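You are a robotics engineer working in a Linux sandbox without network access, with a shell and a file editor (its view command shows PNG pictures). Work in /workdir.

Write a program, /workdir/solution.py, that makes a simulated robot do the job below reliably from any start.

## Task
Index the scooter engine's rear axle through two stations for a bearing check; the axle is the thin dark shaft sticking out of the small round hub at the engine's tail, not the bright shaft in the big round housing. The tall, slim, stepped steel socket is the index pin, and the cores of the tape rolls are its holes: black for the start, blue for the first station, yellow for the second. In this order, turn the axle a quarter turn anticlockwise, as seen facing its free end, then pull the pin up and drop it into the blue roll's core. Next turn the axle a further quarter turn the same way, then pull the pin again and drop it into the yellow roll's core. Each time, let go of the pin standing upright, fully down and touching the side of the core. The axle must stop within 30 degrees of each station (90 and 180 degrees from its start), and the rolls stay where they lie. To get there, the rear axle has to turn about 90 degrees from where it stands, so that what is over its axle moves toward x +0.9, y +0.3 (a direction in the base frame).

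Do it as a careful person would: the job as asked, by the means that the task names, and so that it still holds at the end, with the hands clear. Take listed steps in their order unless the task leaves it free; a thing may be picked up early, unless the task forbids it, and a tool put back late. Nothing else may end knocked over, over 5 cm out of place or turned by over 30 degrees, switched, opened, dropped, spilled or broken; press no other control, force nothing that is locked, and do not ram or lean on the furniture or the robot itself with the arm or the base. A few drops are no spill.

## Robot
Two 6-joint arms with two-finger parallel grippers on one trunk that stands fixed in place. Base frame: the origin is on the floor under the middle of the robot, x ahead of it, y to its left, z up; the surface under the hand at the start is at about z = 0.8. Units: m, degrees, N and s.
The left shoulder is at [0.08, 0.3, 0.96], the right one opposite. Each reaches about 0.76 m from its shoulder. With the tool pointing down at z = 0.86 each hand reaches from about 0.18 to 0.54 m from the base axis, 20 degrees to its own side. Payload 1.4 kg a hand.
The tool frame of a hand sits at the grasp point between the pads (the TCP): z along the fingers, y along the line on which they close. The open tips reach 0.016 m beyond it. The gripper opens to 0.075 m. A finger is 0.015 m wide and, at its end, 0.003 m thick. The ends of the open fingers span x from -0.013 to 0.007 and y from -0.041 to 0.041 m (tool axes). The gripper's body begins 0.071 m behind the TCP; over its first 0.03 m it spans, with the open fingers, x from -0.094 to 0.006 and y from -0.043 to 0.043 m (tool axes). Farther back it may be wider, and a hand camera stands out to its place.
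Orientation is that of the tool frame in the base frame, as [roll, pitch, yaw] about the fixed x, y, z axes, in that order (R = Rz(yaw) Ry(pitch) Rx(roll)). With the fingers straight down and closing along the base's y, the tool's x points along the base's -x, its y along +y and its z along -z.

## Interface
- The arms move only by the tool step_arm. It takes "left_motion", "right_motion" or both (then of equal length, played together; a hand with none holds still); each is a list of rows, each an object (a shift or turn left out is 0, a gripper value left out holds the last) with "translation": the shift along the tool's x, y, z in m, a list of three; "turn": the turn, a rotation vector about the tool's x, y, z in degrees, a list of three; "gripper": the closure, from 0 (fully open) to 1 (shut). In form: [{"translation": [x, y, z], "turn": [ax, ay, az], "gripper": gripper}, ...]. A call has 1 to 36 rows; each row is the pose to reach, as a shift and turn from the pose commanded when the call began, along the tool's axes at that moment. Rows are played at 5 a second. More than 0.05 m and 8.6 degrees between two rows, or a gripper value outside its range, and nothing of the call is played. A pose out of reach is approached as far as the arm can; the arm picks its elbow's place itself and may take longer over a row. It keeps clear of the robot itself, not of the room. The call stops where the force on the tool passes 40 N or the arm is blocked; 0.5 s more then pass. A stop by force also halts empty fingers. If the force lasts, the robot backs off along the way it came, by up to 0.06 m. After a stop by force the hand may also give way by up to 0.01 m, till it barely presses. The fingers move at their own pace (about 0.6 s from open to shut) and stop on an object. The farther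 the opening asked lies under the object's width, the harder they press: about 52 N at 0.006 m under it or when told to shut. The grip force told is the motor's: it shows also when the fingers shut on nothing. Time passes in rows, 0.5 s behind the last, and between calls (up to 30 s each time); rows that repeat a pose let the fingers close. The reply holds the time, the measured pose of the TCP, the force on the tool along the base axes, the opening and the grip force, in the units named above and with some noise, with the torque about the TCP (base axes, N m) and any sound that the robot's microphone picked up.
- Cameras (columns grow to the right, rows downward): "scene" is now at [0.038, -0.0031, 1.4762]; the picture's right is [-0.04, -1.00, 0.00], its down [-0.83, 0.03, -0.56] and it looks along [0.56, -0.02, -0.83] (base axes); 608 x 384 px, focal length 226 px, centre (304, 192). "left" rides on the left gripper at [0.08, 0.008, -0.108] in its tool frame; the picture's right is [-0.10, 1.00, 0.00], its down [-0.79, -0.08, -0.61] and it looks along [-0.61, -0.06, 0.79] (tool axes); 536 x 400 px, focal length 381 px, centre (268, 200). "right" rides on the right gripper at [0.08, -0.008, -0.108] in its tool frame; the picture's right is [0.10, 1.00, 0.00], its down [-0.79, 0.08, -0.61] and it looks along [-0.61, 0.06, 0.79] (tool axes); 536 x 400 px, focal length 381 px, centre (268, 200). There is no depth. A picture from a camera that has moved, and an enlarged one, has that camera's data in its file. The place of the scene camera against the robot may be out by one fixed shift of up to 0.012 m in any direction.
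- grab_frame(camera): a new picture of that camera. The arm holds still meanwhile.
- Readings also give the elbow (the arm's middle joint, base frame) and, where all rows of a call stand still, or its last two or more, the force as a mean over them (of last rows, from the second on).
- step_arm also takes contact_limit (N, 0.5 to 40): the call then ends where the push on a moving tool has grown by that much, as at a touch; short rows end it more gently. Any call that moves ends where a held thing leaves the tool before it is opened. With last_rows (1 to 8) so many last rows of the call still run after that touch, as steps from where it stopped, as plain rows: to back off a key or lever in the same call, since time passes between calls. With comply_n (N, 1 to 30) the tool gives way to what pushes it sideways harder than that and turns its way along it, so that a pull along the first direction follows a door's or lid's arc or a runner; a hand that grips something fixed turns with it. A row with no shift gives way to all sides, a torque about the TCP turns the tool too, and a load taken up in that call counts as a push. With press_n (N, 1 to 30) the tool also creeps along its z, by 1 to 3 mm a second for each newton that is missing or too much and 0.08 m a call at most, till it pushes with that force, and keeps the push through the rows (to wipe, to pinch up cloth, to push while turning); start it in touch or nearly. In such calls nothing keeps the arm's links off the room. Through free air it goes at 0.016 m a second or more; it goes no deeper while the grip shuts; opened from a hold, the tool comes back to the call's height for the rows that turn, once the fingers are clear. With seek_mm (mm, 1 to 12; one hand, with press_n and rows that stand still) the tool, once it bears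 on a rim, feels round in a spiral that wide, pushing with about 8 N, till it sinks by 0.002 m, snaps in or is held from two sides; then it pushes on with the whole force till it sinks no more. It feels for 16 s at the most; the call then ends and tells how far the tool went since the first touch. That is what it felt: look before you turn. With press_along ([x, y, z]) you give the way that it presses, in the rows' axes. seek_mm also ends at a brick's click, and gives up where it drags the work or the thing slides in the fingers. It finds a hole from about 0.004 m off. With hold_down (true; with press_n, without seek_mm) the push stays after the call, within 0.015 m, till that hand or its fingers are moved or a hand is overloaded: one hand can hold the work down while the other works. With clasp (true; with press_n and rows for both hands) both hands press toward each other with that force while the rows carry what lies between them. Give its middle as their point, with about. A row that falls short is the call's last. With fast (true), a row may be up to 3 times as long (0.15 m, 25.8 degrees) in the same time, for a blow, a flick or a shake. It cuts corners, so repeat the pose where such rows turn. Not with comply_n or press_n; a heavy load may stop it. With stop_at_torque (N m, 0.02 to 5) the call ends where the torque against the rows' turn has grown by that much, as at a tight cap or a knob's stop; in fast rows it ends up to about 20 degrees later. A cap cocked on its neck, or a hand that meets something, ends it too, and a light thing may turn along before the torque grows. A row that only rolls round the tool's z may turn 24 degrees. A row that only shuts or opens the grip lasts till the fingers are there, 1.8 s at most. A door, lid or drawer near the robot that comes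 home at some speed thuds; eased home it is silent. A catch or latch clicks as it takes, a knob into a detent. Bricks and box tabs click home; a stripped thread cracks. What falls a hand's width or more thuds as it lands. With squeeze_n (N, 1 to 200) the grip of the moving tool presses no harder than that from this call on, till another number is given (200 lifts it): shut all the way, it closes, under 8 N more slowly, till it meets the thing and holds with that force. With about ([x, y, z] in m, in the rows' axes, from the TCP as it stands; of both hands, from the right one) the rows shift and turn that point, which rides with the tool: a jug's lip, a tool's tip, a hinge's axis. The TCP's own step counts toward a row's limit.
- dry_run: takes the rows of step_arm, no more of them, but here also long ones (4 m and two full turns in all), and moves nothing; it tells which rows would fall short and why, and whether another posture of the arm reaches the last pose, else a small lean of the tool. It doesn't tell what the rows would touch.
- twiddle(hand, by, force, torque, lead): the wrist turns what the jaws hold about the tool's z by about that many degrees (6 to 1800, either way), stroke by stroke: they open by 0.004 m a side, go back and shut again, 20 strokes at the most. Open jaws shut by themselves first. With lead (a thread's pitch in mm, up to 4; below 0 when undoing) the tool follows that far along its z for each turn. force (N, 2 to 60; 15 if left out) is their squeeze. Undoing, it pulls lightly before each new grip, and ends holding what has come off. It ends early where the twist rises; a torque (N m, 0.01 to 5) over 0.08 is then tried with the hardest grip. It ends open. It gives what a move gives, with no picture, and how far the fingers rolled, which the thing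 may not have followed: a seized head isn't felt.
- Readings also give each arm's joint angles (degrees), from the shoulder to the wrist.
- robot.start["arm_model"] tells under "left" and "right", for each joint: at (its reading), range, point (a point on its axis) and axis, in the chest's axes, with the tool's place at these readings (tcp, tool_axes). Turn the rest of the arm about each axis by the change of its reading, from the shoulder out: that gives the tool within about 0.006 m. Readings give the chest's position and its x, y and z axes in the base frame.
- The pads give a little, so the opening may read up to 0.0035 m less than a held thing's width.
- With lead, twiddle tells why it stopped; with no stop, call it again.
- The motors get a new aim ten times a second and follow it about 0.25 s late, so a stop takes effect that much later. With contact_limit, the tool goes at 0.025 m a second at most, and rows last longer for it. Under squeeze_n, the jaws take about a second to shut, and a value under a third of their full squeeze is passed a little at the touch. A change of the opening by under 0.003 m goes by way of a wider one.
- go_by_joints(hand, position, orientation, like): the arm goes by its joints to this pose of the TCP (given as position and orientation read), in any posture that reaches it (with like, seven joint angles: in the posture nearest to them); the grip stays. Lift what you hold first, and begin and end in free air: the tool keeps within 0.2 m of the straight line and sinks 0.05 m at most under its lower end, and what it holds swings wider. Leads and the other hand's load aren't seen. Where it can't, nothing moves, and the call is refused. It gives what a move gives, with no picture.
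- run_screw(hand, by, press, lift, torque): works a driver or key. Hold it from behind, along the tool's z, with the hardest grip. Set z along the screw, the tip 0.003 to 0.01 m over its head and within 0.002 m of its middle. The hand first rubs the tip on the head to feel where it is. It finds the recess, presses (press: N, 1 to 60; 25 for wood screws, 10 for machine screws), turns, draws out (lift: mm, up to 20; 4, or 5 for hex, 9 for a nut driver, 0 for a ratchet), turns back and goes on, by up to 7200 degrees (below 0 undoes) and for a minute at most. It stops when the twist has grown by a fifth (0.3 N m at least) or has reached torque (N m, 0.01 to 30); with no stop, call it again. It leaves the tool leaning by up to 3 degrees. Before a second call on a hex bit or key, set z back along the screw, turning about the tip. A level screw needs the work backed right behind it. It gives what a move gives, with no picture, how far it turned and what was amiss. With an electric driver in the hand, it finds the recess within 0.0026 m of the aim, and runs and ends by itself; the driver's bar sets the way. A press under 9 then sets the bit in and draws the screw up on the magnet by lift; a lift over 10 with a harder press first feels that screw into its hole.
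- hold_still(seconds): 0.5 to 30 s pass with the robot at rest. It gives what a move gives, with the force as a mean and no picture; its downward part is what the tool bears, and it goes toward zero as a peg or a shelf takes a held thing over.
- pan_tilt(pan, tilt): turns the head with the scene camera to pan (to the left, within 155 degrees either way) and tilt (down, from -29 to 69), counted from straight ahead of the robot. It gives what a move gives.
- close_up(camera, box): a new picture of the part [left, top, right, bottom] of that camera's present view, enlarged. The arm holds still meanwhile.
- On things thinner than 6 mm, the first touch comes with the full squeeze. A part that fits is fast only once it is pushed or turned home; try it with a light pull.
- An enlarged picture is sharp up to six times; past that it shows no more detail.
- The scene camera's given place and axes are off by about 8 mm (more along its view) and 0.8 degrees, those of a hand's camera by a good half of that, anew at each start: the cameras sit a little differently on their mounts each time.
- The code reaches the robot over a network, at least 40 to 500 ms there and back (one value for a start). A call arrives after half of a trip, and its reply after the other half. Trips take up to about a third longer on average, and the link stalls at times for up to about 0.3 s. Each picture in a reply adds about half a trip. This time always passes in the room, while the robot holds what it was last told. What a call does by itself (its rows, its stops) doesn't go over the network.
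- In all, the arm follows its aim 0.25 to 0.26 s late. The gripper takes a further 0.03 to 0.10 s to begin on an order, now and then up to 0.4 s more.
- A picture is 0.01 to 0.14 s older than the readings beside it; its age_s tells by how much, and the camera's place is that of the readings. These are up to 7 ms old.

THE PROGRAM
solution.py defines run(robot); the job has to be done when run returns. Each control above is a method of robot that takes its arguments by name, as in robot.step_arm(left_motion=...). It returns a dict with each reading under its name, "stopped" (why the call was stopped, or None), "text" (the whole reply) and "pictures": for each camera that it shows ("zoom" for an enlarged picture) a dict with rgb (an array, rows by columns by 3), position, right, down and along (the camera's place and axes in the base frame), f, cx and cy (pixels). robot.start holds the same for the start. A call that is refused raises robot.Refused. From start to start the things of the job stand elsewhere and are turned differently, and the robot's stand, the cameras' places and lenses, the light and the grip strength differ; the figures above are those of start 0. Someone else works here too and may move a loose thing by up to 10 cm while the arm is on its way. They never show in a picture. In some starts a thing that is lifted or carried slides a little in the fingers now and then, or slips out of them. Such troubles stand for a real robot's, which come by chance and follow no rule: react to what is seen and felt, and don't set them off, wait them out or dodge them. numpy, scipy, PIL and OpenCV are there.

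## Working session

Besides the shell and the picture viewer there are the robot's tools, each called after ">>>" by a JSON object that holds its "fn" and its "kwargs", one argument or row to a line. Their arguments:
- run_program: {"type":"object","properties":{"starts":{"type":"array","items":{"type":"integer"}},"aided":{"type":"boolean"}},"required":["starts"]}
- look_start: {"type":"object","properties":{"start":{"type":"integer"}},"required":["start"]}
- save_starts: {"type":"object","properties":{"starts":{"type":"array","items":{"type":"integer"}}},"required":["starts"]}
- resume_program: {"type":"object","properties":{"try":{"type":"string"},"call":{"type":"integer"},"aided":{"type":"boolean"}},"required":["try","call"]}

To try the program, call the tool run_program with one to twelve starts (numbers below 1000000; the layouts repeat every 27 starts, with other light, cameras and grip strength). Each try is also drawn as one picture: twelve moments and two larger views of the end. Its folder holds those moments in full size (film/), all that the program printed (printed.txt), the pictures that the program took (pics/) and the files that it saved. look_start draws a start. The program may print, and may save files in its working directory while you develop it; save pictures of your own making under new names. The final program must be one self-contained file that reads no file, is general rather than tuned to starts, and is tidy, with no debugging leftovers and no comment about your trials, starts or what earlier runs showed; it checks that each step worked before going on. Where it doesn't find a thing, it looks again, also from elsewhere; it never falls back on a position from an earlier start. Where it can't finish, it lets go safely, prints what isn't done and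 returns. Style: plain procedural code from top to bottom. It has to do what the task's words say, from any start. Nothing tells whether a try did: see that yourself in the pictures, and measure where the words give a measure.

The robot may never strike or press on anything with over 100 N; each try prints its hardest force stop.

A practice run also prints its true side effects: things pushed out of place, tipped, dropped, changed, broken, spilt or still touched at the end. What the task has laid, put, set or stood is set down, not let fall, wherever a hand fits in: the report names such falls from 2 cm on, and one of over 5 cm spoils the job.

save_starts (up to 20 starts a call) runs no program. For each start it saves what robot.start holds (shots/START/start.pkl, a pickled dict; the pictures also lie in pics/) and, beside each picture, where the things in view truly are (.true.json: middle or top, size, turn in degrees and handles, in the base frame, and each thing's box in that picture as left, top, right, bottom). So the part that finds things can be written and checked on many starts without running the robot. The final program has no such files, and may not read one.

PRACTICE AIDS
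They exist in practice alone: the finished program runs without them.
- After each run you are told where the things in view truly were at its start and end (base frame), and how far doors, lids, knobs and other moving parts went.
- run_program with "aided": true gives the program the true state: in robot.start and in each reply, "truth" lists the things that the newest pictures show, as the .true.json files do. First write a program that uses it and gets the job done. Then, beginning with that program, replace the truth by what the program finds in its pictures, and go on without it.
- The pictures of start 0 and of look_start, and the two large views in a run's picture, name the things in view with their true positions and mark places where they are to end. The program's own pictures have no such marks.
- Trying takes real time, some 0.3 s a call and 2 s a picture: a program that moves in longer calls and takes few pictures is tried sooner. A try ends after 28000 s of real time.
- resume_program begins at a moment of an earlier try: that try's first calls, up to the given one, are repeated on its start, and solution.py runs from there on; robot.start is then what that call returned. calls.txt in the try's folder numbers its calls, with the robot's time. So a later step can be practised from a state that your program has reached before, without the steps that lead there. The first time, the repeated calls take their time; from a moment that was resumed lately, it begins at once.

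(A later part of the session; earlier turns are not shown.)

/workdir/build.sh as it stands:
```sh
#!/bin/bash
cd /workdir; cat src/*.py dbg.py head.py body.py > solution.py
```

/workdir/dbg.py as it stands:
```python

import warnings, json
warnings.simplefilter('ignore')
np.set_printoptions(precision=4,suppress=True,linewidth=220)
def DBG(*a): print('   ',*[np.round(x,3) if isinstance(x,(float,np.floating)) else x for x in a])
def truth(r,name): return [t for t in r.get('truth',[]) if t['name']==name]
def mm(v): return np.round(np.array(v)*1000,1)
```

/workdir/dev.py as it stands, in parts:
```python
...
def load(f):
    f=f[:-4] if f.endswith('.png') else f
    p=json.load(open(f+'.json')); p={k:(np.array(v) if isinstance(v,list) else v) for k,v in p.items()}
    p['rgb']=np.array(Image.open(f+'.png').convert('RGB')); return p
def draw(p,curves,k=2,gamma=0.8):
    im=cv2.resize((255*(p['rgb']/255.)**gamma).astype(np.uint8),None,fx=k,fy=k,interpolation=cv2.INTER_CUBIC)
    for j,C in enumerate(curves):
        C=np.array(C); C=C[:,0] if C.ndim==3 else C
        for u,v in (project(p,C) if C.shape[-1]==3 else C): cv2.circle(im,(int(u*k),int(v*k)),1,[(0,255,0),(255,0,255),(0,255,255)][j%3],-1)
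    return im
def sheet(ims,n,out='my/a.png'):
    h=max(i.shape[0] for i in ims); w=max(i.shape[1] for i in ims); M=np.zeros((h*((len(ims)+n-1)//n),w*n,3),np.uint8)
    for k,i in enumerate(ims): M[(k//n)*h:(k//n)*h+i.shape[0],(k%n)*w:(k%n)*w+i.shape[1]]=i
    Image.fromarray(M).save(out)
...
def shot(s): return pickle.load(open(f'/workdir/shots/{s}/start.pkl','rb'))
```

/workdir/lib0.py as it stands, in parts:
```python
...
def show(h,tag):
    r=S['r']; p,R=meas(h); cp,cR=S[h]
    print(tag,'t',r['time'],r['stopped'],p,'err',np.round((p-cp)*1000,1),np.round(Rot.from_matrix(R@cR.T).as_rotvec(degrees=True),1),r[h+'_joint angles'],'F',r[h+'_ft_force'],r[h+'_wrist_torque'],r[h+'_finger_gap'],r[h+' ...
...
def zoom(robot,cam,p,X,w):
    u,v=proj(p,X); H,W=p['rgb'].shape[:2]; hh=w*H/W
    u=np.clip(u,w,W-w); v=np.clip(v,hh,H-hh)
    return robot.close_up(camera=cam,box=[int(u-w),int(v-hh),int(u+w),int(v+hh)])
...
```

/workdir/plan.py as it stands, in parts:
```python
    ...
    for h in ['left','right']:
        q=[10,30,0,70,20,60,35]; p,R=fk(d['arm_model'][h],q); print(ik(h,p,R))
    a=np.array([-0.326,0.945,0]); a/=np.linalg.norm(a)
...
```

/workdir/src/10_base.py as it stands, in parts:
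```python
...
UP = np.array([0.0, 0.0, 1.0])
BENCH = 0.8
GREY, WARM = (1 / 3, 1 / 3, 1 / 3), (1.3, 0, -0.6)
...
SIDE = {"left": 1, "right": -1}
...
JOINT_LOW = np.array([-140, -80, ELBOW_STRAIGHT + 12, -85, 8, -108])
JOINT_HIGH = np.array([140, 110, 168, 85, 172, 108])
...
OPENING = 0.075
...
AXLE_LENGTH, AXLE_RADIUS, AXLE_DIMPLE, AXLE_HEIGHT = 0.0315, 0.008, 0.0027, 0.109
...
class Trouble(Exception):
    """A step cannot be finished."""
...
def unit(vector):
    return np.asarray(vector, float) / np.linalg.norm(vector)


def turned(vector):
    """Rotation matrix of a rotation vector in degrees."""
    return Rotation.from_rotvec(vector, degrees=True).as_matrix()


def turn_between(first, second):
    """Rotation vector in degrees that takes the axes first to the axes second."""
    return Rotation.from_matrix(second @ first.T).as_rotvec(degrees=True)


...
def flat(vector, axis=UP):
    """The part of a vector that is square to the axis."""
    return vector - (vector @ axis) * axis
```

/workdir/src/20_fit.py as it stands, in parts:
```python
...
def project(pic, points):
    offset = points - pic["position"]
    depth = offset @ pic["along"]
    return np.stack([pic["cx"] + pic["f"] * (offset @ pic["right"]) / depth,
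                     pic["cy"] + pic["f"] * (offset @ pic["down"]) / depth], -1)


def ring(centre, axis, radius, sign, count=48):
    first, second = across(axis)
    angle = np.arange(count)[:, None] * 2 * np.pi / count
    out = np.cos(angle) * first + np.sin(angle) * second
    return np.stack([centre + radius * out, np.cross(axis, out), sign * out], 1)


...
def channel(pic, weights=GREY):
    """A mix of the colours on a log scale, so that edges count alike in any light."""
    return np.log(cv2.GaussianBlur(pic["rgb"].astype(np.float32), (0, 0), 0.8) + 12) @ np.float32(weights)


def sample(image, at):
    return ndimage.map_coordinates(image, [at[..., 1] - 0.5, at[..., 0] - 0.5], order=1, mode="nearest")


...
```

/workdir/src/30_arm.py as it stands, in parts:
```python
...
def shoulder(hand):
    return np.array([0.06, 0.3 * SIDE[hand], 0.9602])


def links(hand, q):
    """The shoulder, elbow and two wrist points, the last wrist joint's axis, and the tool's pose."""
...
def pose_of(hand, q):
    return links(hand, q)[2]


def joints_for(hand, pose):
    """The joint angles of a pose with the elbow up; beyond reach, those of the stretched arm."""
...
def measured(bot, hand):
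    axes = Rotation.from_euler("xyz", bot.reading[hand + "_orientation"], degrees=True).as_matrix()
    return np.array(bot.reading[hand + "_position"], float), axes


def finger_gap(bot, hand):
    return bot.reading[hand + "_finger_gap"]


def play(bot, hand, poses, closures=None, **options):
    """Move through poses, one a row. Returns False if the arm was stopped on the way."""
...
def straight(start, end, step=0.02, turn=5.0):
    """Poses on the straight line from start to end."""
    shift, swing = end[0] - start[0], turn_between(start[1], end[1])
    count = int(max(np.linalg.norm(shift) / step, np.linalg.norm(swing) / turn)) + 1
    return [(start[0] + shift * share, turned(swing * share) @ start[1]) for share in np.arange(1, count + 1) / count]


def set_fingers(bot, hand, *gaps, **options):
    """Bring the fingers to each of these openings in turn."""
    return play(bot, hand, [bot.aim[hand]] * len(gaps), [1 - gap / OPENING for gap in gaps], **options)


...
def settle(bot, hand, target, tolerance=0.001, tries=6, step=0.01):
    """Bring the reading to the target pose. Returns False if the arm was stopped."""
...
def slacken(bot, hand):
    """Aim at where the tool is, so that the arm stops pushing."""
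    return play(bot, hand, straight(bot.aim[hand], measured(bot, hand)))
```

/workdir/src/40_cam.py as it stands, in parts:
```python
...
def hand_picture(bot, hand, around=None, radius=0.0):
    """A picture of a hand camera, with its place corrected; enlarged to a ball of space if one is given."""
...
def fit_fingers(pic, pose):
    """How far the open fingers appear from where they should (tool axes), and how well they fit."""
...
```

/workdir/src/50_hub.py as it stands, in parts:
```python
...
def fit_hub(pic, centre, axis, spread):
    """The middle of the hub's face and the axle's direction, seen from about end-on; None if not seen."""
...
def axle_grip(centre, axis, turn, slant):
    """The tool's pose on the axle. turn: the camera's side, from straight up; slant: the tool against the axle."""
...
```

View /workdir/my/a.png

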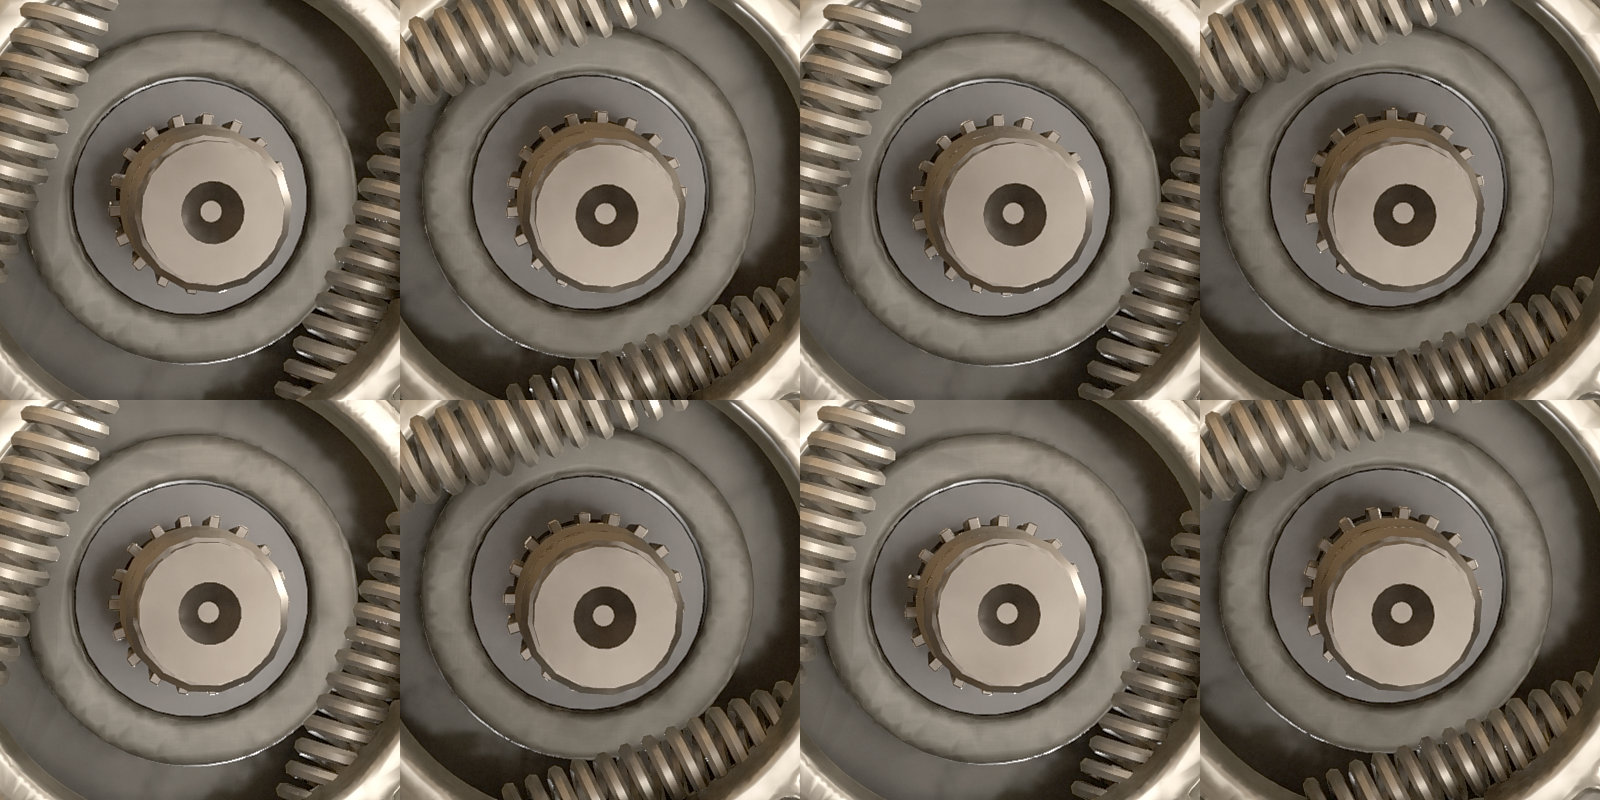

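```bash
cd /workdir && cat >> src/50_hub.py <<'E'
def spline_wave(pic, centre, axis):
    """The splines as a complex number: its angle over their count is where they stand, its size how clearly they show."""
    angle = np.radians(np.arange(0, 360, 2))[:, None]
    top = unit(flat(UP, axis))
    out = np.cos(angle) * top + np.sin(angle) * np.cross(axis, top)
    image = channel(pic, WARM)
    profile = sum(sample(image, project(pic, centre + SPLINE_END * axis + radius * out)) for radius in SPLINE_RADII)
    profile = np.tanh(3 * (profile - ndimage.uniform_filter1d(profile, len(angle) // SPLINES, mode="wrap")))
    return np.mean(profile * np.exp(1j * SPLINES * angle[:, 0]))


E
sed -i 's/^AXLE_TOP_MOVES.*/&\nSPLINES, SPLINE_END, SPLINE_RADII = 18, 0.007, (0.0088, 0.0091, 0.0094)/' src/10_base.py
cat > t10.py <<'E'
from dev import *
Z=sorted(glob.glob('runs/008_start0/pics/*zoom.png')); Z=Z[:1]+Z[2:]; ims=[]
for z,t in zip(Z,[0,48.2,48.2,94.7,94.7,139.7,139.7,184]):
    n=int(z[-12:-9]); p=load(z[:-12]+f'{n-1:03d}_right'); a=unit([-0.326,0.945,0])
    c=p['position']+p['along']*0.158
    c,a=fit_hub(p,c,a,0.02); q=load(z); w=spline_wave(q,c,a)
    print(t,abs(w),(np.degrees(np.angle(w))/18-t)%20)
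    ims.append(draw(q,[ring(c+0.007*a,a,0.0091,1,90),ring(c+AXLE_LENGTH*a,a,AXLE_DIMPLE,1,20)],1,0.6)[:400,68:468])
sheet(ims,4)
E
python t10.py | grep -v hub
```

```text
0 0.24262284447681112 3.4977184113996147
48.2 0.2539983983885003 4.101350907969142
48.2 0.2489352862305358 3.1571591366787644
94.7 0.27582995261695215 4.1601524725882655
94.7 0.23098379086544163 3.7778408313436103
139.7 0.2670522842582228 4.548369477636157
139.7 0.24791662921879845 3.7670952773442252
184 0.30075302856453673 4.398405695833503
```

View /workdir/my/a.png

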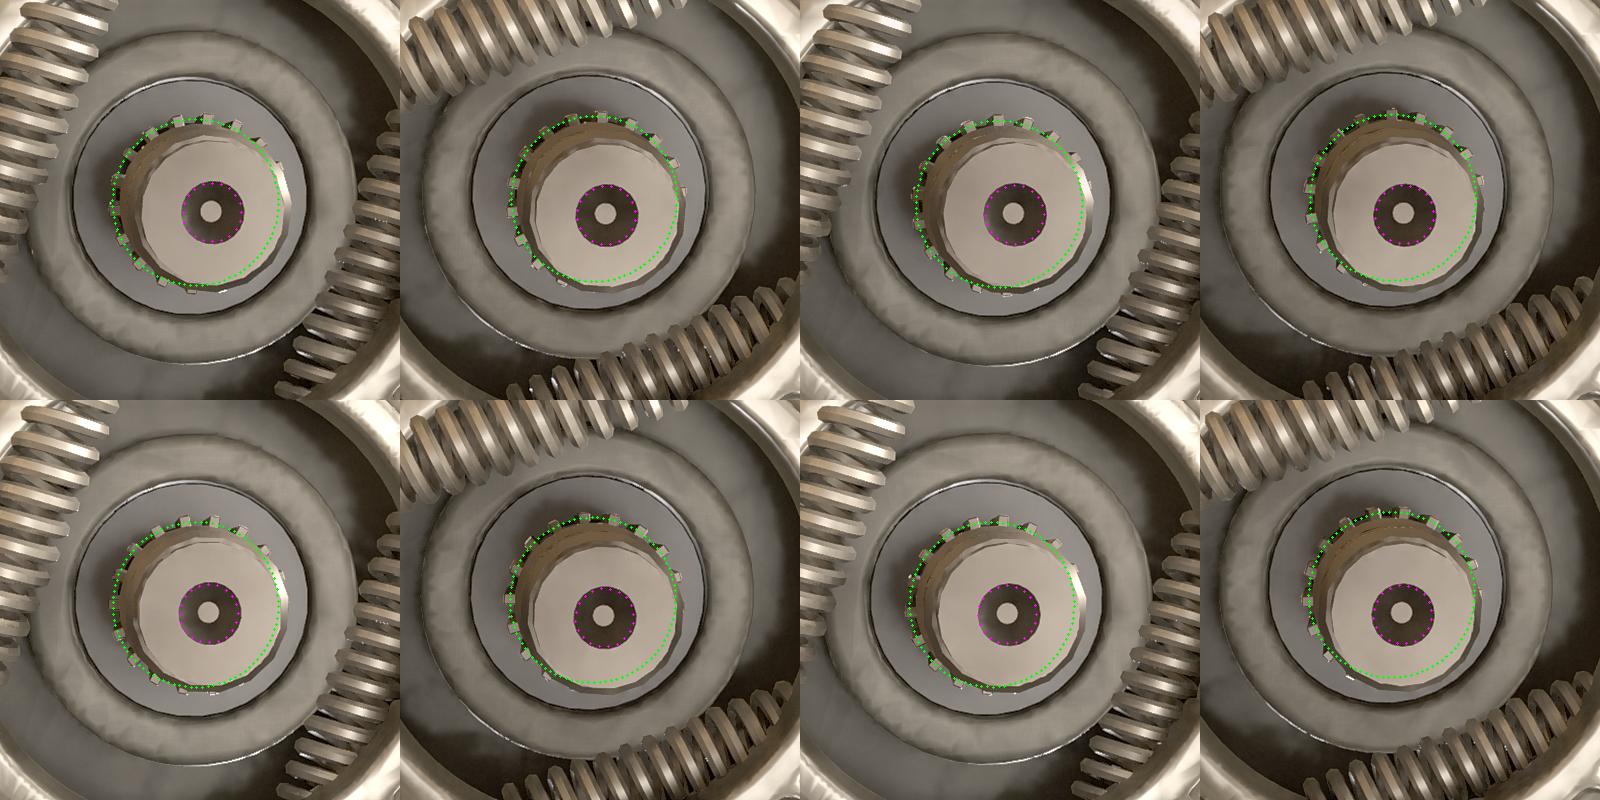

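```bash
cd /workdir && cat > src/35_travel.py <<'E'
def pointing_down(azimuth, tilt):
    """Tool axes with the fingers down and tilted outward, for an arm that points to this azimuth."""
    return turned(azimuth * UP) @ turned([0, 180 - tilt, 0])


def azimuth_of(hand, point):
    out = point - shoulder(hand)
    return np.degrees(np.arctan2(out[1], out[0]))


def joint_margin(hand, poses):
    """The least room that the joints have left at these poses, in degrees."""
    angles = np.array([joints_for(hand, pose) for pose in poses])
    return min((angles - JOINT_LOW).min(), (JOINT_HIGH - angles).min())


def by_joints(hand, start, end):
    """Poses on the way that turns all joints evenly from start to end."""
    first, last = joints_for(hand, start), joints_for(hand, end)
    for count in range(2, 200):
        poses = [pose_of(hand, q) for q in np.linspace(first, last, count)]
        if all(len(straight(one, other, 0.035, 7)) == 1 for one, other in zip(poses, poses[1:])):
            break
    return poses[1:]


def folded(hand, pose):
    """The arm drawn back and up, in the upright plane that it has at this pose."""
    return pose_of(hand, np.r_[joints_for(hand, pose)[0], FOLDED])


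def travel(bot, hand, *poses):
    """Go through free air, past these poses."""
    way = [row for start, end in zip((bot.aim[hand],) + poses, poses) for row in by_joints(hand, start, end)]
    if not play(bot, hand, way):
        raise Trouble(f"the {hand} arm was stopped on its way ({bot.reading['stopped']})")


def park(bot, hand):
    """Draw an arm back to where it hides nothing from the head camera."""
    if np.linalg.norm(bot.aim[hand][0] - folded(hand, bot.first_pose[hand])[0]) > 0.03:
        travel(bot, hand, folded(hand, bot.aim[hand]), folded(hand, bot.first_pose[hand]))


def reach_out(bot, hand, pose):
    travel(bot, hand, folded(hand, pose), pose)


E
sed -i 's/^DEAD_BAND.*/&\nFOLDED = np.array([-8.0, 89.0, 89.0, 90.0, 0.0])/' src/10_base.py
cat > src/55_axle.py <<'E'
def stroke_poses(centre, axis, first, slant):
    grips = [axle_grip(centre, axis, first + share * STROKE, slant) for share in (0, 0.5, 1)]
    return grips + [(grips[0][0] + 0.08 * axis, grips[0][1])]


def plan_strokes(bot, centre, axis, hands):
    """The hand, first turn and slant that leave the joints most room. An arm behind the engine is not used."""
    plans = [(hand, first, slant) for hand in hands for first in range(70, 106, 5) for slant in range(15, 41, 5)
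             if (bot.first_pose[hand][0] - centre) @ axis > -0.03]
    if not plans:
        raise Trouble("no arm is on the axle's side of the engine")
    return max(plans, key=lambda plan: joint_margin(plan[0], stroke_poses(centre, axis, *plan[1:])))


E
sed -i 's/^AXLE_TOP_MOVES.*/&\nSTROKE = 30/' src/10_base.py
cat > t11.py <<'E'
from dev import *
a=unit([-0.326,0.945,0]); u=np.cross(a,UP)
print(pose_of('left',np.r_[0,FOLDED]), joints_for('left',(np.array([0.3,0.3,1.04]),pointing_down(0,10))))
G=np.array([[x,y,z] for x,z in((-0.094,-0.071),(0.006,-0.071),(-0.094,-0.1),(0.006,0.016),(-0.013,0.016)) for y in(-0.043,0.043)]+[[0.1,0.02,-0.108],[0.1,-0.02,-0.108],[0.08,0,-0.09]])
seen=set()
for s in Ss:
    d=shot(s); T=json.load(open(f'shots/{s}/pics/000_scene.true.json'))['things']
    pin=np.array([t['centre'] for t in T if t['name']=='deep socket'][0]); c=np.r_[pin[:2]+[0.308,-0.337],0.909]
    key=tuple(c.round(3))
    if key in seen: continue
    seen.add(key)
    bot=SimpleNamespace(reading=d); bot.first_pose={h:measured(bot,h) for h in SIDE}
    h,first,slant=plan_strokes(bot,c,a,SIDE); P=stroke_poses(c,a,first,slant)
    print(s,c,h,first,slant,'margin',round(joint_margin(h,P),1),[round((bot.first_pose[k][0]-c)@a,3) for k in SIDE],[round(np.linalg.norm(bot.first_pose[k][0]-folded(k,bot.first_pose[k])[0]),3) for k in SIDE])
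    for p in P: print('      ',joints_for(h,p).round(0),'low',(p[0]+G@p[1].T)[:,2].min().round(3), 'pts',[( round((x-c)@a,3),round(x[2],3)) for x in links(h,joints_for(h,p))[0]])
    goal=(P[3][0]+0.03*UP,P[3][1])
    for name,w in [('park',by_joints(h,bot.first_pose[h],folded(h,bot.first_pose[h]))),('out',by_joints(h,folded(h,goal),goal))]:
        pts=np.array([p+G@R.T for p,R in w]); da=(pts-c)@a; du=(pts-c)@u
        print('   ',name,len(w),'min a',np.where(du>-0.47,da,9).min().round(3),'min z',pts[...,2].min().round(3),'pin',np.linalg.norm(pts-pin-0.04*UP,axis=-1).min().round(3))
E
python t11.py
```

```text
(array([0.2743, 0.3   , 1.0749]), array([[-0.9848,  0.    ,  0.1736],
       [ 0.    ,  1.    ,  0.    ],
       [-0.1736,  0.    , -0.9848]])) [-0.     -5.0248 94.7664 80.2584 90.     -0.    ]
0 [ 0.758 -0.287  0.909] right 100 40 margin 18.3 [np.float64(0.675), np.float64(0.107)] [np.float64(0.225), np.float64(0.225)]
       [  9.  61.  77. -40. 130.  88.] low 0.864 pts [(np.float64(0.212), np.float64(0.96)), (np.float64(0.172), np.float64(1.087)), (np.float64(0.137), np.float64(0.944)), (np.float64(0.124), np.float64(0.934))]
       [  9.  58.  70. -17. 131.  85.] low 0.864 pts [(np.float64(0.212), np.float64(0.96)), (np.float64(0.174), np.float64(1.099)), (np.float64(0.136), np.float64(0.995)), (np.float64(0.124), np.float64(0.969))]
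       [ 10.  62.  51.  11. 133.  82.] low 0.867 pts [(np.float64(0.212), np.float64(0.96)), (np.float64(0.174), np.float64(1.084)), (np.float64(0.134), np.float64(1.041)), (np.float64(0.124), np.float64(1.0))]
       [ 18.  60.  80. -40. 139.  90.] low 0.864 pts [(np.float64(0.215), np.float64(0.96)), (np.float64(0.21), np.float64(1.094)), (np.float64(0.206), np.float64(0.946)), (np.float64(0.204), np.float64(0.934))]
    park 7 min a 0.04 min z 0.901 pin 0.311
    out 23 min a 0.084 min z 0.894 pin 0.165
1 [ 0.708 -0.087  0.909] left 100 15 margin 24.8 [np.float64(0.499), np.float64(-0.2)] [np.float64(0.053), np.float64(0.054)]
       [ 26.  72.  60. -38.  60. -82.] low 0.865 pts [(np.float64(0.563), np.float64(0.96)), (np.float64(0.386), np.float64(1.044)), (np.float64(0.227), np.float64(0.928)), (np.float64(0.174), np.float64(0.924))]
       [ 26.  69.  57. -29.  58. -70.] low 0.862 pts [(np.float64(0.563), np.float64(0.96)), (np.float64(0.389), np.float64(1.053)), (np.float64(0.226), np.float64(0.955)), (np.float64(0.174), np.float64(0.946))]
       [ 25.  70.  51. -19.  56. -58.] low 0.85 pts [(np.float64(0.563), np.float64(0.96)), (np.float64(0.392), np.float64(1.052)), (np.float64(0.225), np.float64(0.979)), (np.float64(0.174), np.float64(0.965))]
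       [ 20.  60.  84. -51.  54. -82.] low 0.865 pts [(np.float64(0.565), np.float64(0.96)), (np.float64(0.421), np.float64(1.092)), (np.float64(0.301), np.float64(0.928)), (np.float64(0.254), np.float64(0.924))]
    park 2 min a 0.434 min z 1.039 pin 0.186
    out 22 min a 0.086 min z 0.895 pin 0.122
2 [ 0.758 -0.187  0.909] right 75 40 margin 17.9 [np.float64(0.578), np.float64(0.087)] [np.float64(0.225), np.float64(0.225)]
       [ 19.  82.  56. -64. 140.  90.] low 0.832 pts [(np.float64(0.121), np.float64(0.96)), (np.float64(0.122), np.float64(0.997)), (np.float64(0.124), np.float64(0.853)), (np.float64(0.124), np.float64(0.872))]
       [ 19.  71.  66. -47. 140.  90.] low 0.866 pts [(np.float64(0.121), np.float64(0.96)), (np.float64(0.122), np.float64(1.046)), (np.float64(0.124), np.float64(0.909)), (np.float64(0.124), np.float64(0.909))]
       [ 19.  65.  63. -23. 140.  90.] low 0.864 pts [(np.float64(0.121), np.float64(0.96)), (np.float64(0.122), np.float64(1.071)), (np.float64(0.124), np.float64(0.965)), (np.float64(0.124), np.float64(0.946))]
       [ 27.  85.  51. -64. 148.  86.] low 0.832 pts [(np.float64(0.124), np.float64(0.96)), (np.float64(0.162), np.float64(0.984)), (np.float64(0.194), np.float64(0.849)), (np.float64(0.204), np.float64(0.872))]
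    park 7 min a 0.018 min z 0.901 pin 0.338
    out 27 min a 0.084 min z 0.862 pin 0.178
4 [ 0.758 -0.387  0.909] right 105 40 margin 22.0 [np.float64(0.766), np.float64(0.201)] [np.float64(0.226), np.float64(0.227)]
       [ -2.  59.  79. -36. 120.  84.] low 0.864 pts [(np.float64(0.303), np.float64(0.96)), (np.float64(0.224), np.float64(1.098)), (np.float64(0.15), np.float64(0.96)), (np.float64(0.124), np.float64(0.946))]
       [ -1.  57.  70. -14. 122.  78.] low 0.865 pts [(np.float64(0.303), np.float64(0.96)), (np.float64(0.227), np.float64(1.105)), (np.float64(0.147), np.float64(1.008)), (np.float64(0.124), np.float64(0.98))]
       [ -0.  61.  51.  12. 125.  73.] low 0.869 pts [(np.float64(0.303), np.float64(0.96)), (np.float64(0.227), np.float64(1.086)), (np.float64(0.144), np.float64(1.05)), (np.float64(0.124), np.float64(1.009))]
       [  7.  54.  87. -39. 128.  86.] low 0.864 pts [(np.float64(0.306), np.float64(0.96)), (np.float64(0.261), np.float64(1.115)), (np.float64(0.219), np.float64(0.961)), (np.float64(0.204), np.float64(0.946))]
    park 7 min a 0.133 min z 0.901 pin 0.213
    out 21 min a 0.084 min z 0.894 pin 0.157
5 [ 0.708 -0.237  0.909] right 90 35 margin 18.0 [np.float64(0.609), np.float64(0.117)] [np.float64(0.226), np.float64(0.227)]
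       [ 17.  61.  89. -59. 143.  90.] low 0.866 pts [(np.float64(0.151), np.float64(0.96)), (np.float64(0.144), np.float64(1.089)), (np.float64(0.138), np.float64(0.909)), (np.float64(0.136), np.float64(0.909))]
       [ 17.  54.  87. -37. 143.  89.] low 0.864 pts [(np.float64(0.151), np.float64(0.96)), (np.float64(0.144), np.float64(1.115)), (np.float64(0.138), np.float64(0.962)), (np.float64(0.136), np.float64(0.943))]
       [ 17.  52.  78. -11. 143.  89.] low 0.865 pts [(np.float64(0.151), np.float64(0.96)), (np.float64(0.145), np.float64(1.123)), (np.float64(0.138), np.float64(1.011)), (np.float64(0.136), np.float64(0.975))]
       [ 26.  61.  87. -59. 152.  90.] low 0.866 pts [(np.float64(0.154), np.float64(0.96)), (np.float64(0.184), np.float64(1.087)), (np.float64(0.207), np.float64(0.909)), (np.float64(0.216), np.float64(0.909))]
    park 7 min a 0.049 min z 0.901 pin 0.284
    out 26 min a 0.084 min z 0.896 pin 0.164
7 [ 0.708 -0.137  0.909] left 85 25 margin 13.9 [np.float64(0.542), np.float64(-0.154)] [np.float64(0.053), np.float64(0.055)]
       [ 33.  83.  43. -38.  77. -94.] low 0.855 pts [(np.float64(0.609), np.float64(0.96)), (np.float64(0.401), np.float64(0.992)), (np.float64(0.216), np.float64(0.897)), (np.float64(0.157), np.float64(0.899))]
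       [ 33.  78.  45. -28.  77. -82.] low 0.865 pts [(np.float64(0.609), np.float64(0.96)), (np.float64(0.404), np.float64(1.016)), (np.float64(0.216), np.float64(0.934)), (np.float64(0.157), np.float64(0.928))]
       [ 33.  76.  40. -15.  75. -70.] low 0.865 pts [(np.float64(0.609), np.float64(0.96)), (np.float64(0.408), np.float64(1.023)), (np.float64(0.214), np.float64(0.97)), (np.float64(0.157), np.float64(0.956))]
       [ 28.  67.  77. -57.  72. -94.] low 0.855 pts [(np.float64(0.61), np.float64(0.96)), (np.float64(0.431), np.float64(1.062)), (np.float64(0.291), np.float64(0.896)), (np.float64(0.237), np.float64(0.899))]
    park 2 min a 0.478 min z 1.038 pin 0.194
    out 23 min a 0.085 min z 0.885 pin 0.129
9 [ 0.708 -0.187  0.909] right 85 40 margin 16.5 [np.float64(0.564), np.float64(0.074)] [np.float64(0.227), np.float64(0.226)]
       [ 21.  65.  84. -65. 142.  90.] low 0.854 pts [(np.float64(0.105), np.float64(0.96)), (np.float64(0.114), np.float64(1.071)), (np.float64(0.121), np.float64(0.89)), (np.float64(0.124), np.float64(0.897))]
       [ 21.  57.  86. -42. 142.  91.] low 0.864 pts [(np.float64(0.105), np.float64(0.96)), (np.float64(0.114), np.float64(1.105)), (np.float64(0.121), np.float64(0.947)), (np.float64(0.124), np.float64(0.934))]
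       [ 21.  53.  78. -15. 142.  91.] low 0.864 pts [(np.float64(0.105), np.float64(0.96)), (np.float64(0.113), np.float64(1.118)), (np.float64(0.121), np.float64(1.001)), (np.float64(0.124), np.float64(0.969))]
       [ 30.  67.  81. -64. 151.  88.] low 0.854 pts [(np.float64(0.108), np.float64(0.96)), (np.float64(0.155), np.float64(1.063)), (np.float64(0.19), np.float64(0.888)), (np.float64(0.204), np.float64(0.897))]
    park 7 min a 0.005 min z 0.9 pin 0.33
    out 26 min a 0.084 min z 0.884 pin 0.172
```

```bash
cd /workdir && python - <<'E'
from dev import *
print([(j['range']) for j in shot(0)['arm_model']['left']['joints']] if 'joints' in shot(0)['arm_model']['left'] else shot(0)['arm_model']['left'])
s=open('src/35_travel.py').read()
old=s[s.index('def joint_margin'):s.index('def by_joints')]
new='''def room(hand, poses):
    """How much room the joints have at these poses, and the arm over the bench; in degrees of the elbow."""
    angles = np.array([joints_for(hand, pose) for pose in poses])
    height = min(point[2] for q in angles for point in links(hand, q)[0]) - BENCH
    return min((np.minimum(angles - JOINT_LOW, JOINT_HIGH - angles) * [1, 1, 1, 2, 2, 3]).min(), 600 * (height - 0.05))


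'''
s=s.replace(old,new).replace("[0]) > 0.03:","[0]) > 0.08:"); open('src/35_travel.py','w').write(s)
E
sed -i 's/joint_margin/room/' src/55_axle.py t11.py; python t11.py | sed 's/np.float64//g' | grep -v '^      '
```

```text
{'at': [-0.27, 26.6, 0.0, 93.16, 60.09, 90.22, -0.33], 'range': [[-148.0, 173.0], [-88.0, 118.0], [0.0, 0.0], [2.0, 175.0], [-88.0, 88.0], [2.0, 178.0], [-118.0, 118.0]], 'point': [[0.06, 0.3, -0.0409], [0.08, 0.3001, 0.0], [0.08, 0.3001, 0.0], [0.1982, 0.3006, 0.2361], [0.4407, 0.3017, 0.1666], [0.4804, 0.3019, 0.0927], [0.441, 0.3019, 0.0573]], 'axis': [[0.0, 0.0, -1.0], [-0.0046, 1.0, 0.0], [0.0, 0.0, 0.0], [-0.0046, 1.0, 0.0], [-0.0046, 1.0, 0.0], [1.0, 0.0046, 0.0028], [-0.0028, -0.0038, 1.0]], 'slides': [False, False, False, False, False, False, False], 'tcp': [0.3973, 0.3024, -0.0738], 'tool_axes': [[-1.0, 0.0011, -0.0028], [0.0011, 1.0, 0.0038], [0.0028, 0.0038, -1.0]]}
(array([0.2743, 0.3   , 1.0749]), array([[-0.9848,  0.    ,  0.1736],
0 [ 0.758 -0.287  0.909] right 90 40 margin 35.4 [(0.675), (0.107)] [(0.225), (0.225)]
    park 7 min a 0.04 min z 0.901 pin 0.311
    out 24 min a 0.084 min z 0.896 pin 0.164
1 [ 0.708 -0.087  0.909] left 90 20 margin 30.5 [(0.499), (-0.2)] [(0.053), (0.054)]
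    park 2 min a 0.434 min z 1.039 pin 0.186
    out 23 min a 0.086 min z 0.896 pin 0.124
2 [ 0.758 -0.187  0.909] right 85 35 margin 23.3 [(0.578), (0.087)] [(0.225), (0.225)]
    park 7 min a 0.018 min z 0.901 pin 0.338
    out 26 min a 0.084 min z 0.884 pin 0.174
4 [ 0.758 -0.387  0.909] right 95 40 margin 39.1 [(0.766), (0.201)] [(0.226), (0.227)]
    park 7 min a 0.133 min z 0.901 pin 0.213
    out 22 min a 0.084 min z 0.895 pin 0.156
5 [ 0.708 -0.237  0.909] right 100 40 margin 44.3 [(0.609), (0.117)] [(0.226), (0.227)]
    park 7 min a 0.049 min z 0.901 pin 0.284
    out 24 min a 0.084 min z 0.894 pin 0.168
7 [ 0.708 -0.137  0.909] left 80 20 margin 15.1 [(0.542), (-0.154)] [(0.053), (0.055)]
    park 2 min a 0.478 min z 1.038 pin 0.194
    out 24 min a 0.086 min z 0.875 pin 0.13
9 [ 0.708 -0.187  0.909] right 95 40 margin 41.8 [(0.564), (0.074)] [(0.227), (0.226)]
    park 7 min a 0.005 min z 0.9 pin 0.33
    out 25 min a 0.084 min z 0.895 pin 0.172
```

```bash
cd /workdir && cat >> src/40_cam.py <<'E'
def calibrate(bot, hand):
    """Find how a hand camera sits on its mount, from where its own open fingers appear."""
    over_bench = -25 * SIDE[hand]
    for tilt in (None, 0, -10, 10):
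        if bot.camera_quality[hand] > 0.8:
            return
        if tilt is None:
            pic, pose = bot.robot.start["pictures"][hand], bot.first_pose[hand]
        else:
            place = shoulder(hand) + turned(over_bench * UP) @ [0.27 + 0.003 * tilt, 0, 0]
            reach_out(bot, hand, (place, pointing_down(over_bench, tilt)))
            pic, pose = bot.robot.grab_frame(camera=hand)["pictures"][hand], measured(bot, hand)
            park(bot, hand)
        shift, quality = fit_fingers(pic, pose)
        DBG('calib', hand, tilt, mm(shift), quality)
        if quality > bot.camera_quality[hand]:
            bot.camera_shift[hand], bot.camera_quality[hand] = shift, quality


E
cat >> src/45_head.py <<'E'
def look_for(bot, name, spot, *arguments):
    """Look for a thing with the head, in other directions and with the arms swung aside if it is not found."""
    for pan, tilt in HEAD_VIEWS:
        if np.abs(np.subtract(bot.reading["head pan, tilt"], (pan, tilt))).max() > 2:
            bot.reading = bot.robot.pan_tilt(pan=pan, tilt=tilt)
        found = spot(bot, bot.robot.grab_frame(camera="scene")["pictures"]["scene"], *arguments)
        if found is not None:
            return found
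    raise Trouble(f"{name} was not found")


E
sed -i 's/^OPENING = .*/&\nHEAD_VIEWS = ((0, 48), (-25, 45), (25, 45), (0, 62), (0, 35))/' src/10_base.py
cat >> src/55_axle.py <<'E'
def see_hub(bot, hand, hub, spread):
    """The hub (centre, axis) as the hand sees it from where it is, or else from a little farther back."""
    for _ in range(3):
        seen = fit_hub(hand_picture(bot, hand), *hub, spread)
        if seen is not None:
            return seen
        place, axes = bot.aim[hand]
        play(bot, hand, straight(bot.aim[hand], (place + 0.012 * hub[1], axes)))
        spread = max(spread, 0.03) + 0.01
    raise Trouble("the hand did not find the axle")


def line_up(bot, hand, hub, first, slant):
    """Bring the open fingers round the axle's end, looking as they go. Returns the hub."""
    for _ in range(5):
        grip = axle_grip(*hub, first, slant)
        if not settle(bot, hand, grip, 0.0012, 4):
            raise Trouble("the hand met something at the axle")
        hub = see_hub(bot, hand, hub, 0.012)
        grip = axle_grip(*hub, first, slant)
        off = grip[1].T @ (grip[0] - measured(bot, hand)[0])
        DBG('line', mm(off), turn_between(measured(bot, hand)[1], grip[1]).round(1), joints_for(hand, measured(bot, hand)).round(0))
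        if np.linalg.norm(off) < 0.002:
            return hub
    if np.linalg.norm(off) > 0.005:
        raise Trouble("the fingers did not get round the axle")
    return hub


def see_splines(bot, hand, hub):
    return spline_wave(hand_picture(bot, hand, hub[0] + SPLINE_END * hub[1], 0.02), *hub)


def stroke(bot, hand, hub, degrees):
    """Grip the axle, turn it and let go. Returns by how much the hand turned."""
    centre, axis = hub
    slacken(bot, hand)
    set_fingers(bot, hand, 0.03, 0.02, 0, 0, 0)
    held = abs(finger_gap(bot, hand) - 2 * AXLE_RADIUS) < 0.004
    st(bot, hand, 'closed')
    slacken(bot, hand)
    place, axes = measured(bot, hand)
    pivot = place + flat(centre - place, axis) + 0 * axis
    if held:
        turns = [turned(angle * axis) for angle in np.linspace(0, degrees, int(abs(degrees) / 3) + 2)[1:]]
        play(bot, hand, [(pivot + turn @ (place - pivot), turn @ axes) for turn in turns])
    st(bot, hand, 'turned')
    turn = turn_between(axes, measured(bot, hand)[1]) @ axis
    slacken(bot, hand)
    set_fingers(bot, hand, 0.025, 0.04, OPENING)
    return turn


def turn_axle(bot, station):
    """Turn the axle on to a station, in strokes. Its splines show how far each stroke has taken it."""
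    hub = look_for(bot, "the axle", spot_hub)
    hand, first, slant = plan_strokes(bot, *hub, SIDE)
    DBG('plan', hand, first, slant, mm(hub[0]), hub[1])
    calibrate(bot, hand)

    def stand_off(distance, rise=0.0):
        place, axes = axle_grip(*hub, first, slant)
        return place + distance * hub[1] + rise * UP, axes

    reach_out(bot, hand, stand_off(0.08, 0.025))
    bot.way_back[hand] = [bot.aim[hand]]
    hub = see_hub(bot, hand, hub, 0.05)
    settle(bot, hand, stand_off(0.035), 0.003, 2)
    hub = see_hub(bot, hand, hub, 0.015)
    bot.way_back[hand] = [stand_off(0.04), stand_off(0.08, 0.025)]

    doubts = 0
    while station - bot.axle_turn > 6:
        hub = line_up(bot, hand, hub, first, slant)
        before = see_splines(bot, hand, hub)
        left = station - bot.axle_turn
        turn = stroke(bot, hand, hub, left / np.ceil(left / (STROKE + 4)))
        hub = see_hub(bot, hand, hub, 0.015)
        after = see_splines(bot, hand, hub)
        slip = 0.0
        if min(abs(before), abs(after)) > 0.06:
            pitch = 360 / SPLINES
            slip = (turn - np.degrees(np.angle(after / before)) / SPLINES + 0.35 * pitch) % pitch - 0.35 * pitch
        bot.axle_turn += turn - slip
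        st(bot, hand, 'open'); DBG('stroke', turn, slip, abs(before), abs(after), bot.axle_turn)
        doubts += slip > 7 or turn < 3
        if doubts > 2:
            raise Trouble("the axle does not follow the fingers")
        if station - bot.axle_turn > 6:
            play(bot, hand, [axle_grip(*hub, first + share * turn, slant) for share in np.linspace(1, 0, 8)[1:]])
    withdraw(bot, hand)


E
cat >> src/35_travel.py <<'E'
def withdraw(bot, hand):
    """Take a hand out of its work by the way noted for it, and park the arm."""
    for pose in bot.way_back[hand]:
        play(bot, hand, straight(bot.aim[hand], pose))
    bot.way_back[hand] = []
    park(bot, hand)


E
cat > head.py <<'E'
def st(bot,h,tag):
    r=bot.reading; p,R=measured(bot,h); t=truth(r,'rear axle'); k=truth(r,'deep socket')
    LOG(f'{tag:8s} t',r['time'],r['stopped'],'ANG',t[0]['now'] if t else None,'off',mm(R.T@(p-bot.aim[h][0])),np.round(R.T@turn_between(bot.aim[h][1],R),1),'F',r[h+'_ft_force'],'gap',r[h+'_finger_gap'],r[h+'_finger_force'],*([k[0]['centre'],k[0].get('tilt'),[x['centre'][:2] for x in truth(r,'insulating tape')]] if k else []))
def setup(robot):
    bot=SimpleNamespace(robot=robot,reading=robot.start,axle_turn=0.0,camera_shift={h:np.zeros(3) for h in SIDE},camera_quality={h:0 for h in SIDE},way_back={h:[] for h in SIDE})
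    bot.aim={h:measured(bot,h) for h in SIDE}; bot.first_pose=dict(bot.aim)
    return bot
E
cat > dbg.py <<'E'

import warnings, json, sys
warnings.simplefilter('ignore')
np.set_printoptions(precision=4,suppress=True,linewidth=220)
def LOG(*a):
    if 'dev' in sys.modules: print(*a)
    else:
        with open('log.txt','a') as f: print(*a,file=f)
def DBG(*a): LOG('   ',*[np.round(x,3) if isinstance(x,(float,np.floating)) else x for x in a])
def truth(r,name): return [t for t in r.get('truth',[]) if t['name']==name]
def mm(v): return np.round(np.array(v)*1000,1)
E
cat > body.py <<'E'
def run(robot):
    bot=setup(robot)
    for h in SIDE: park(bot,h)
    turn_axle(bot,90)
    print(bot.axle_turn)
E
./build.sh
```

```text
(no output)
```

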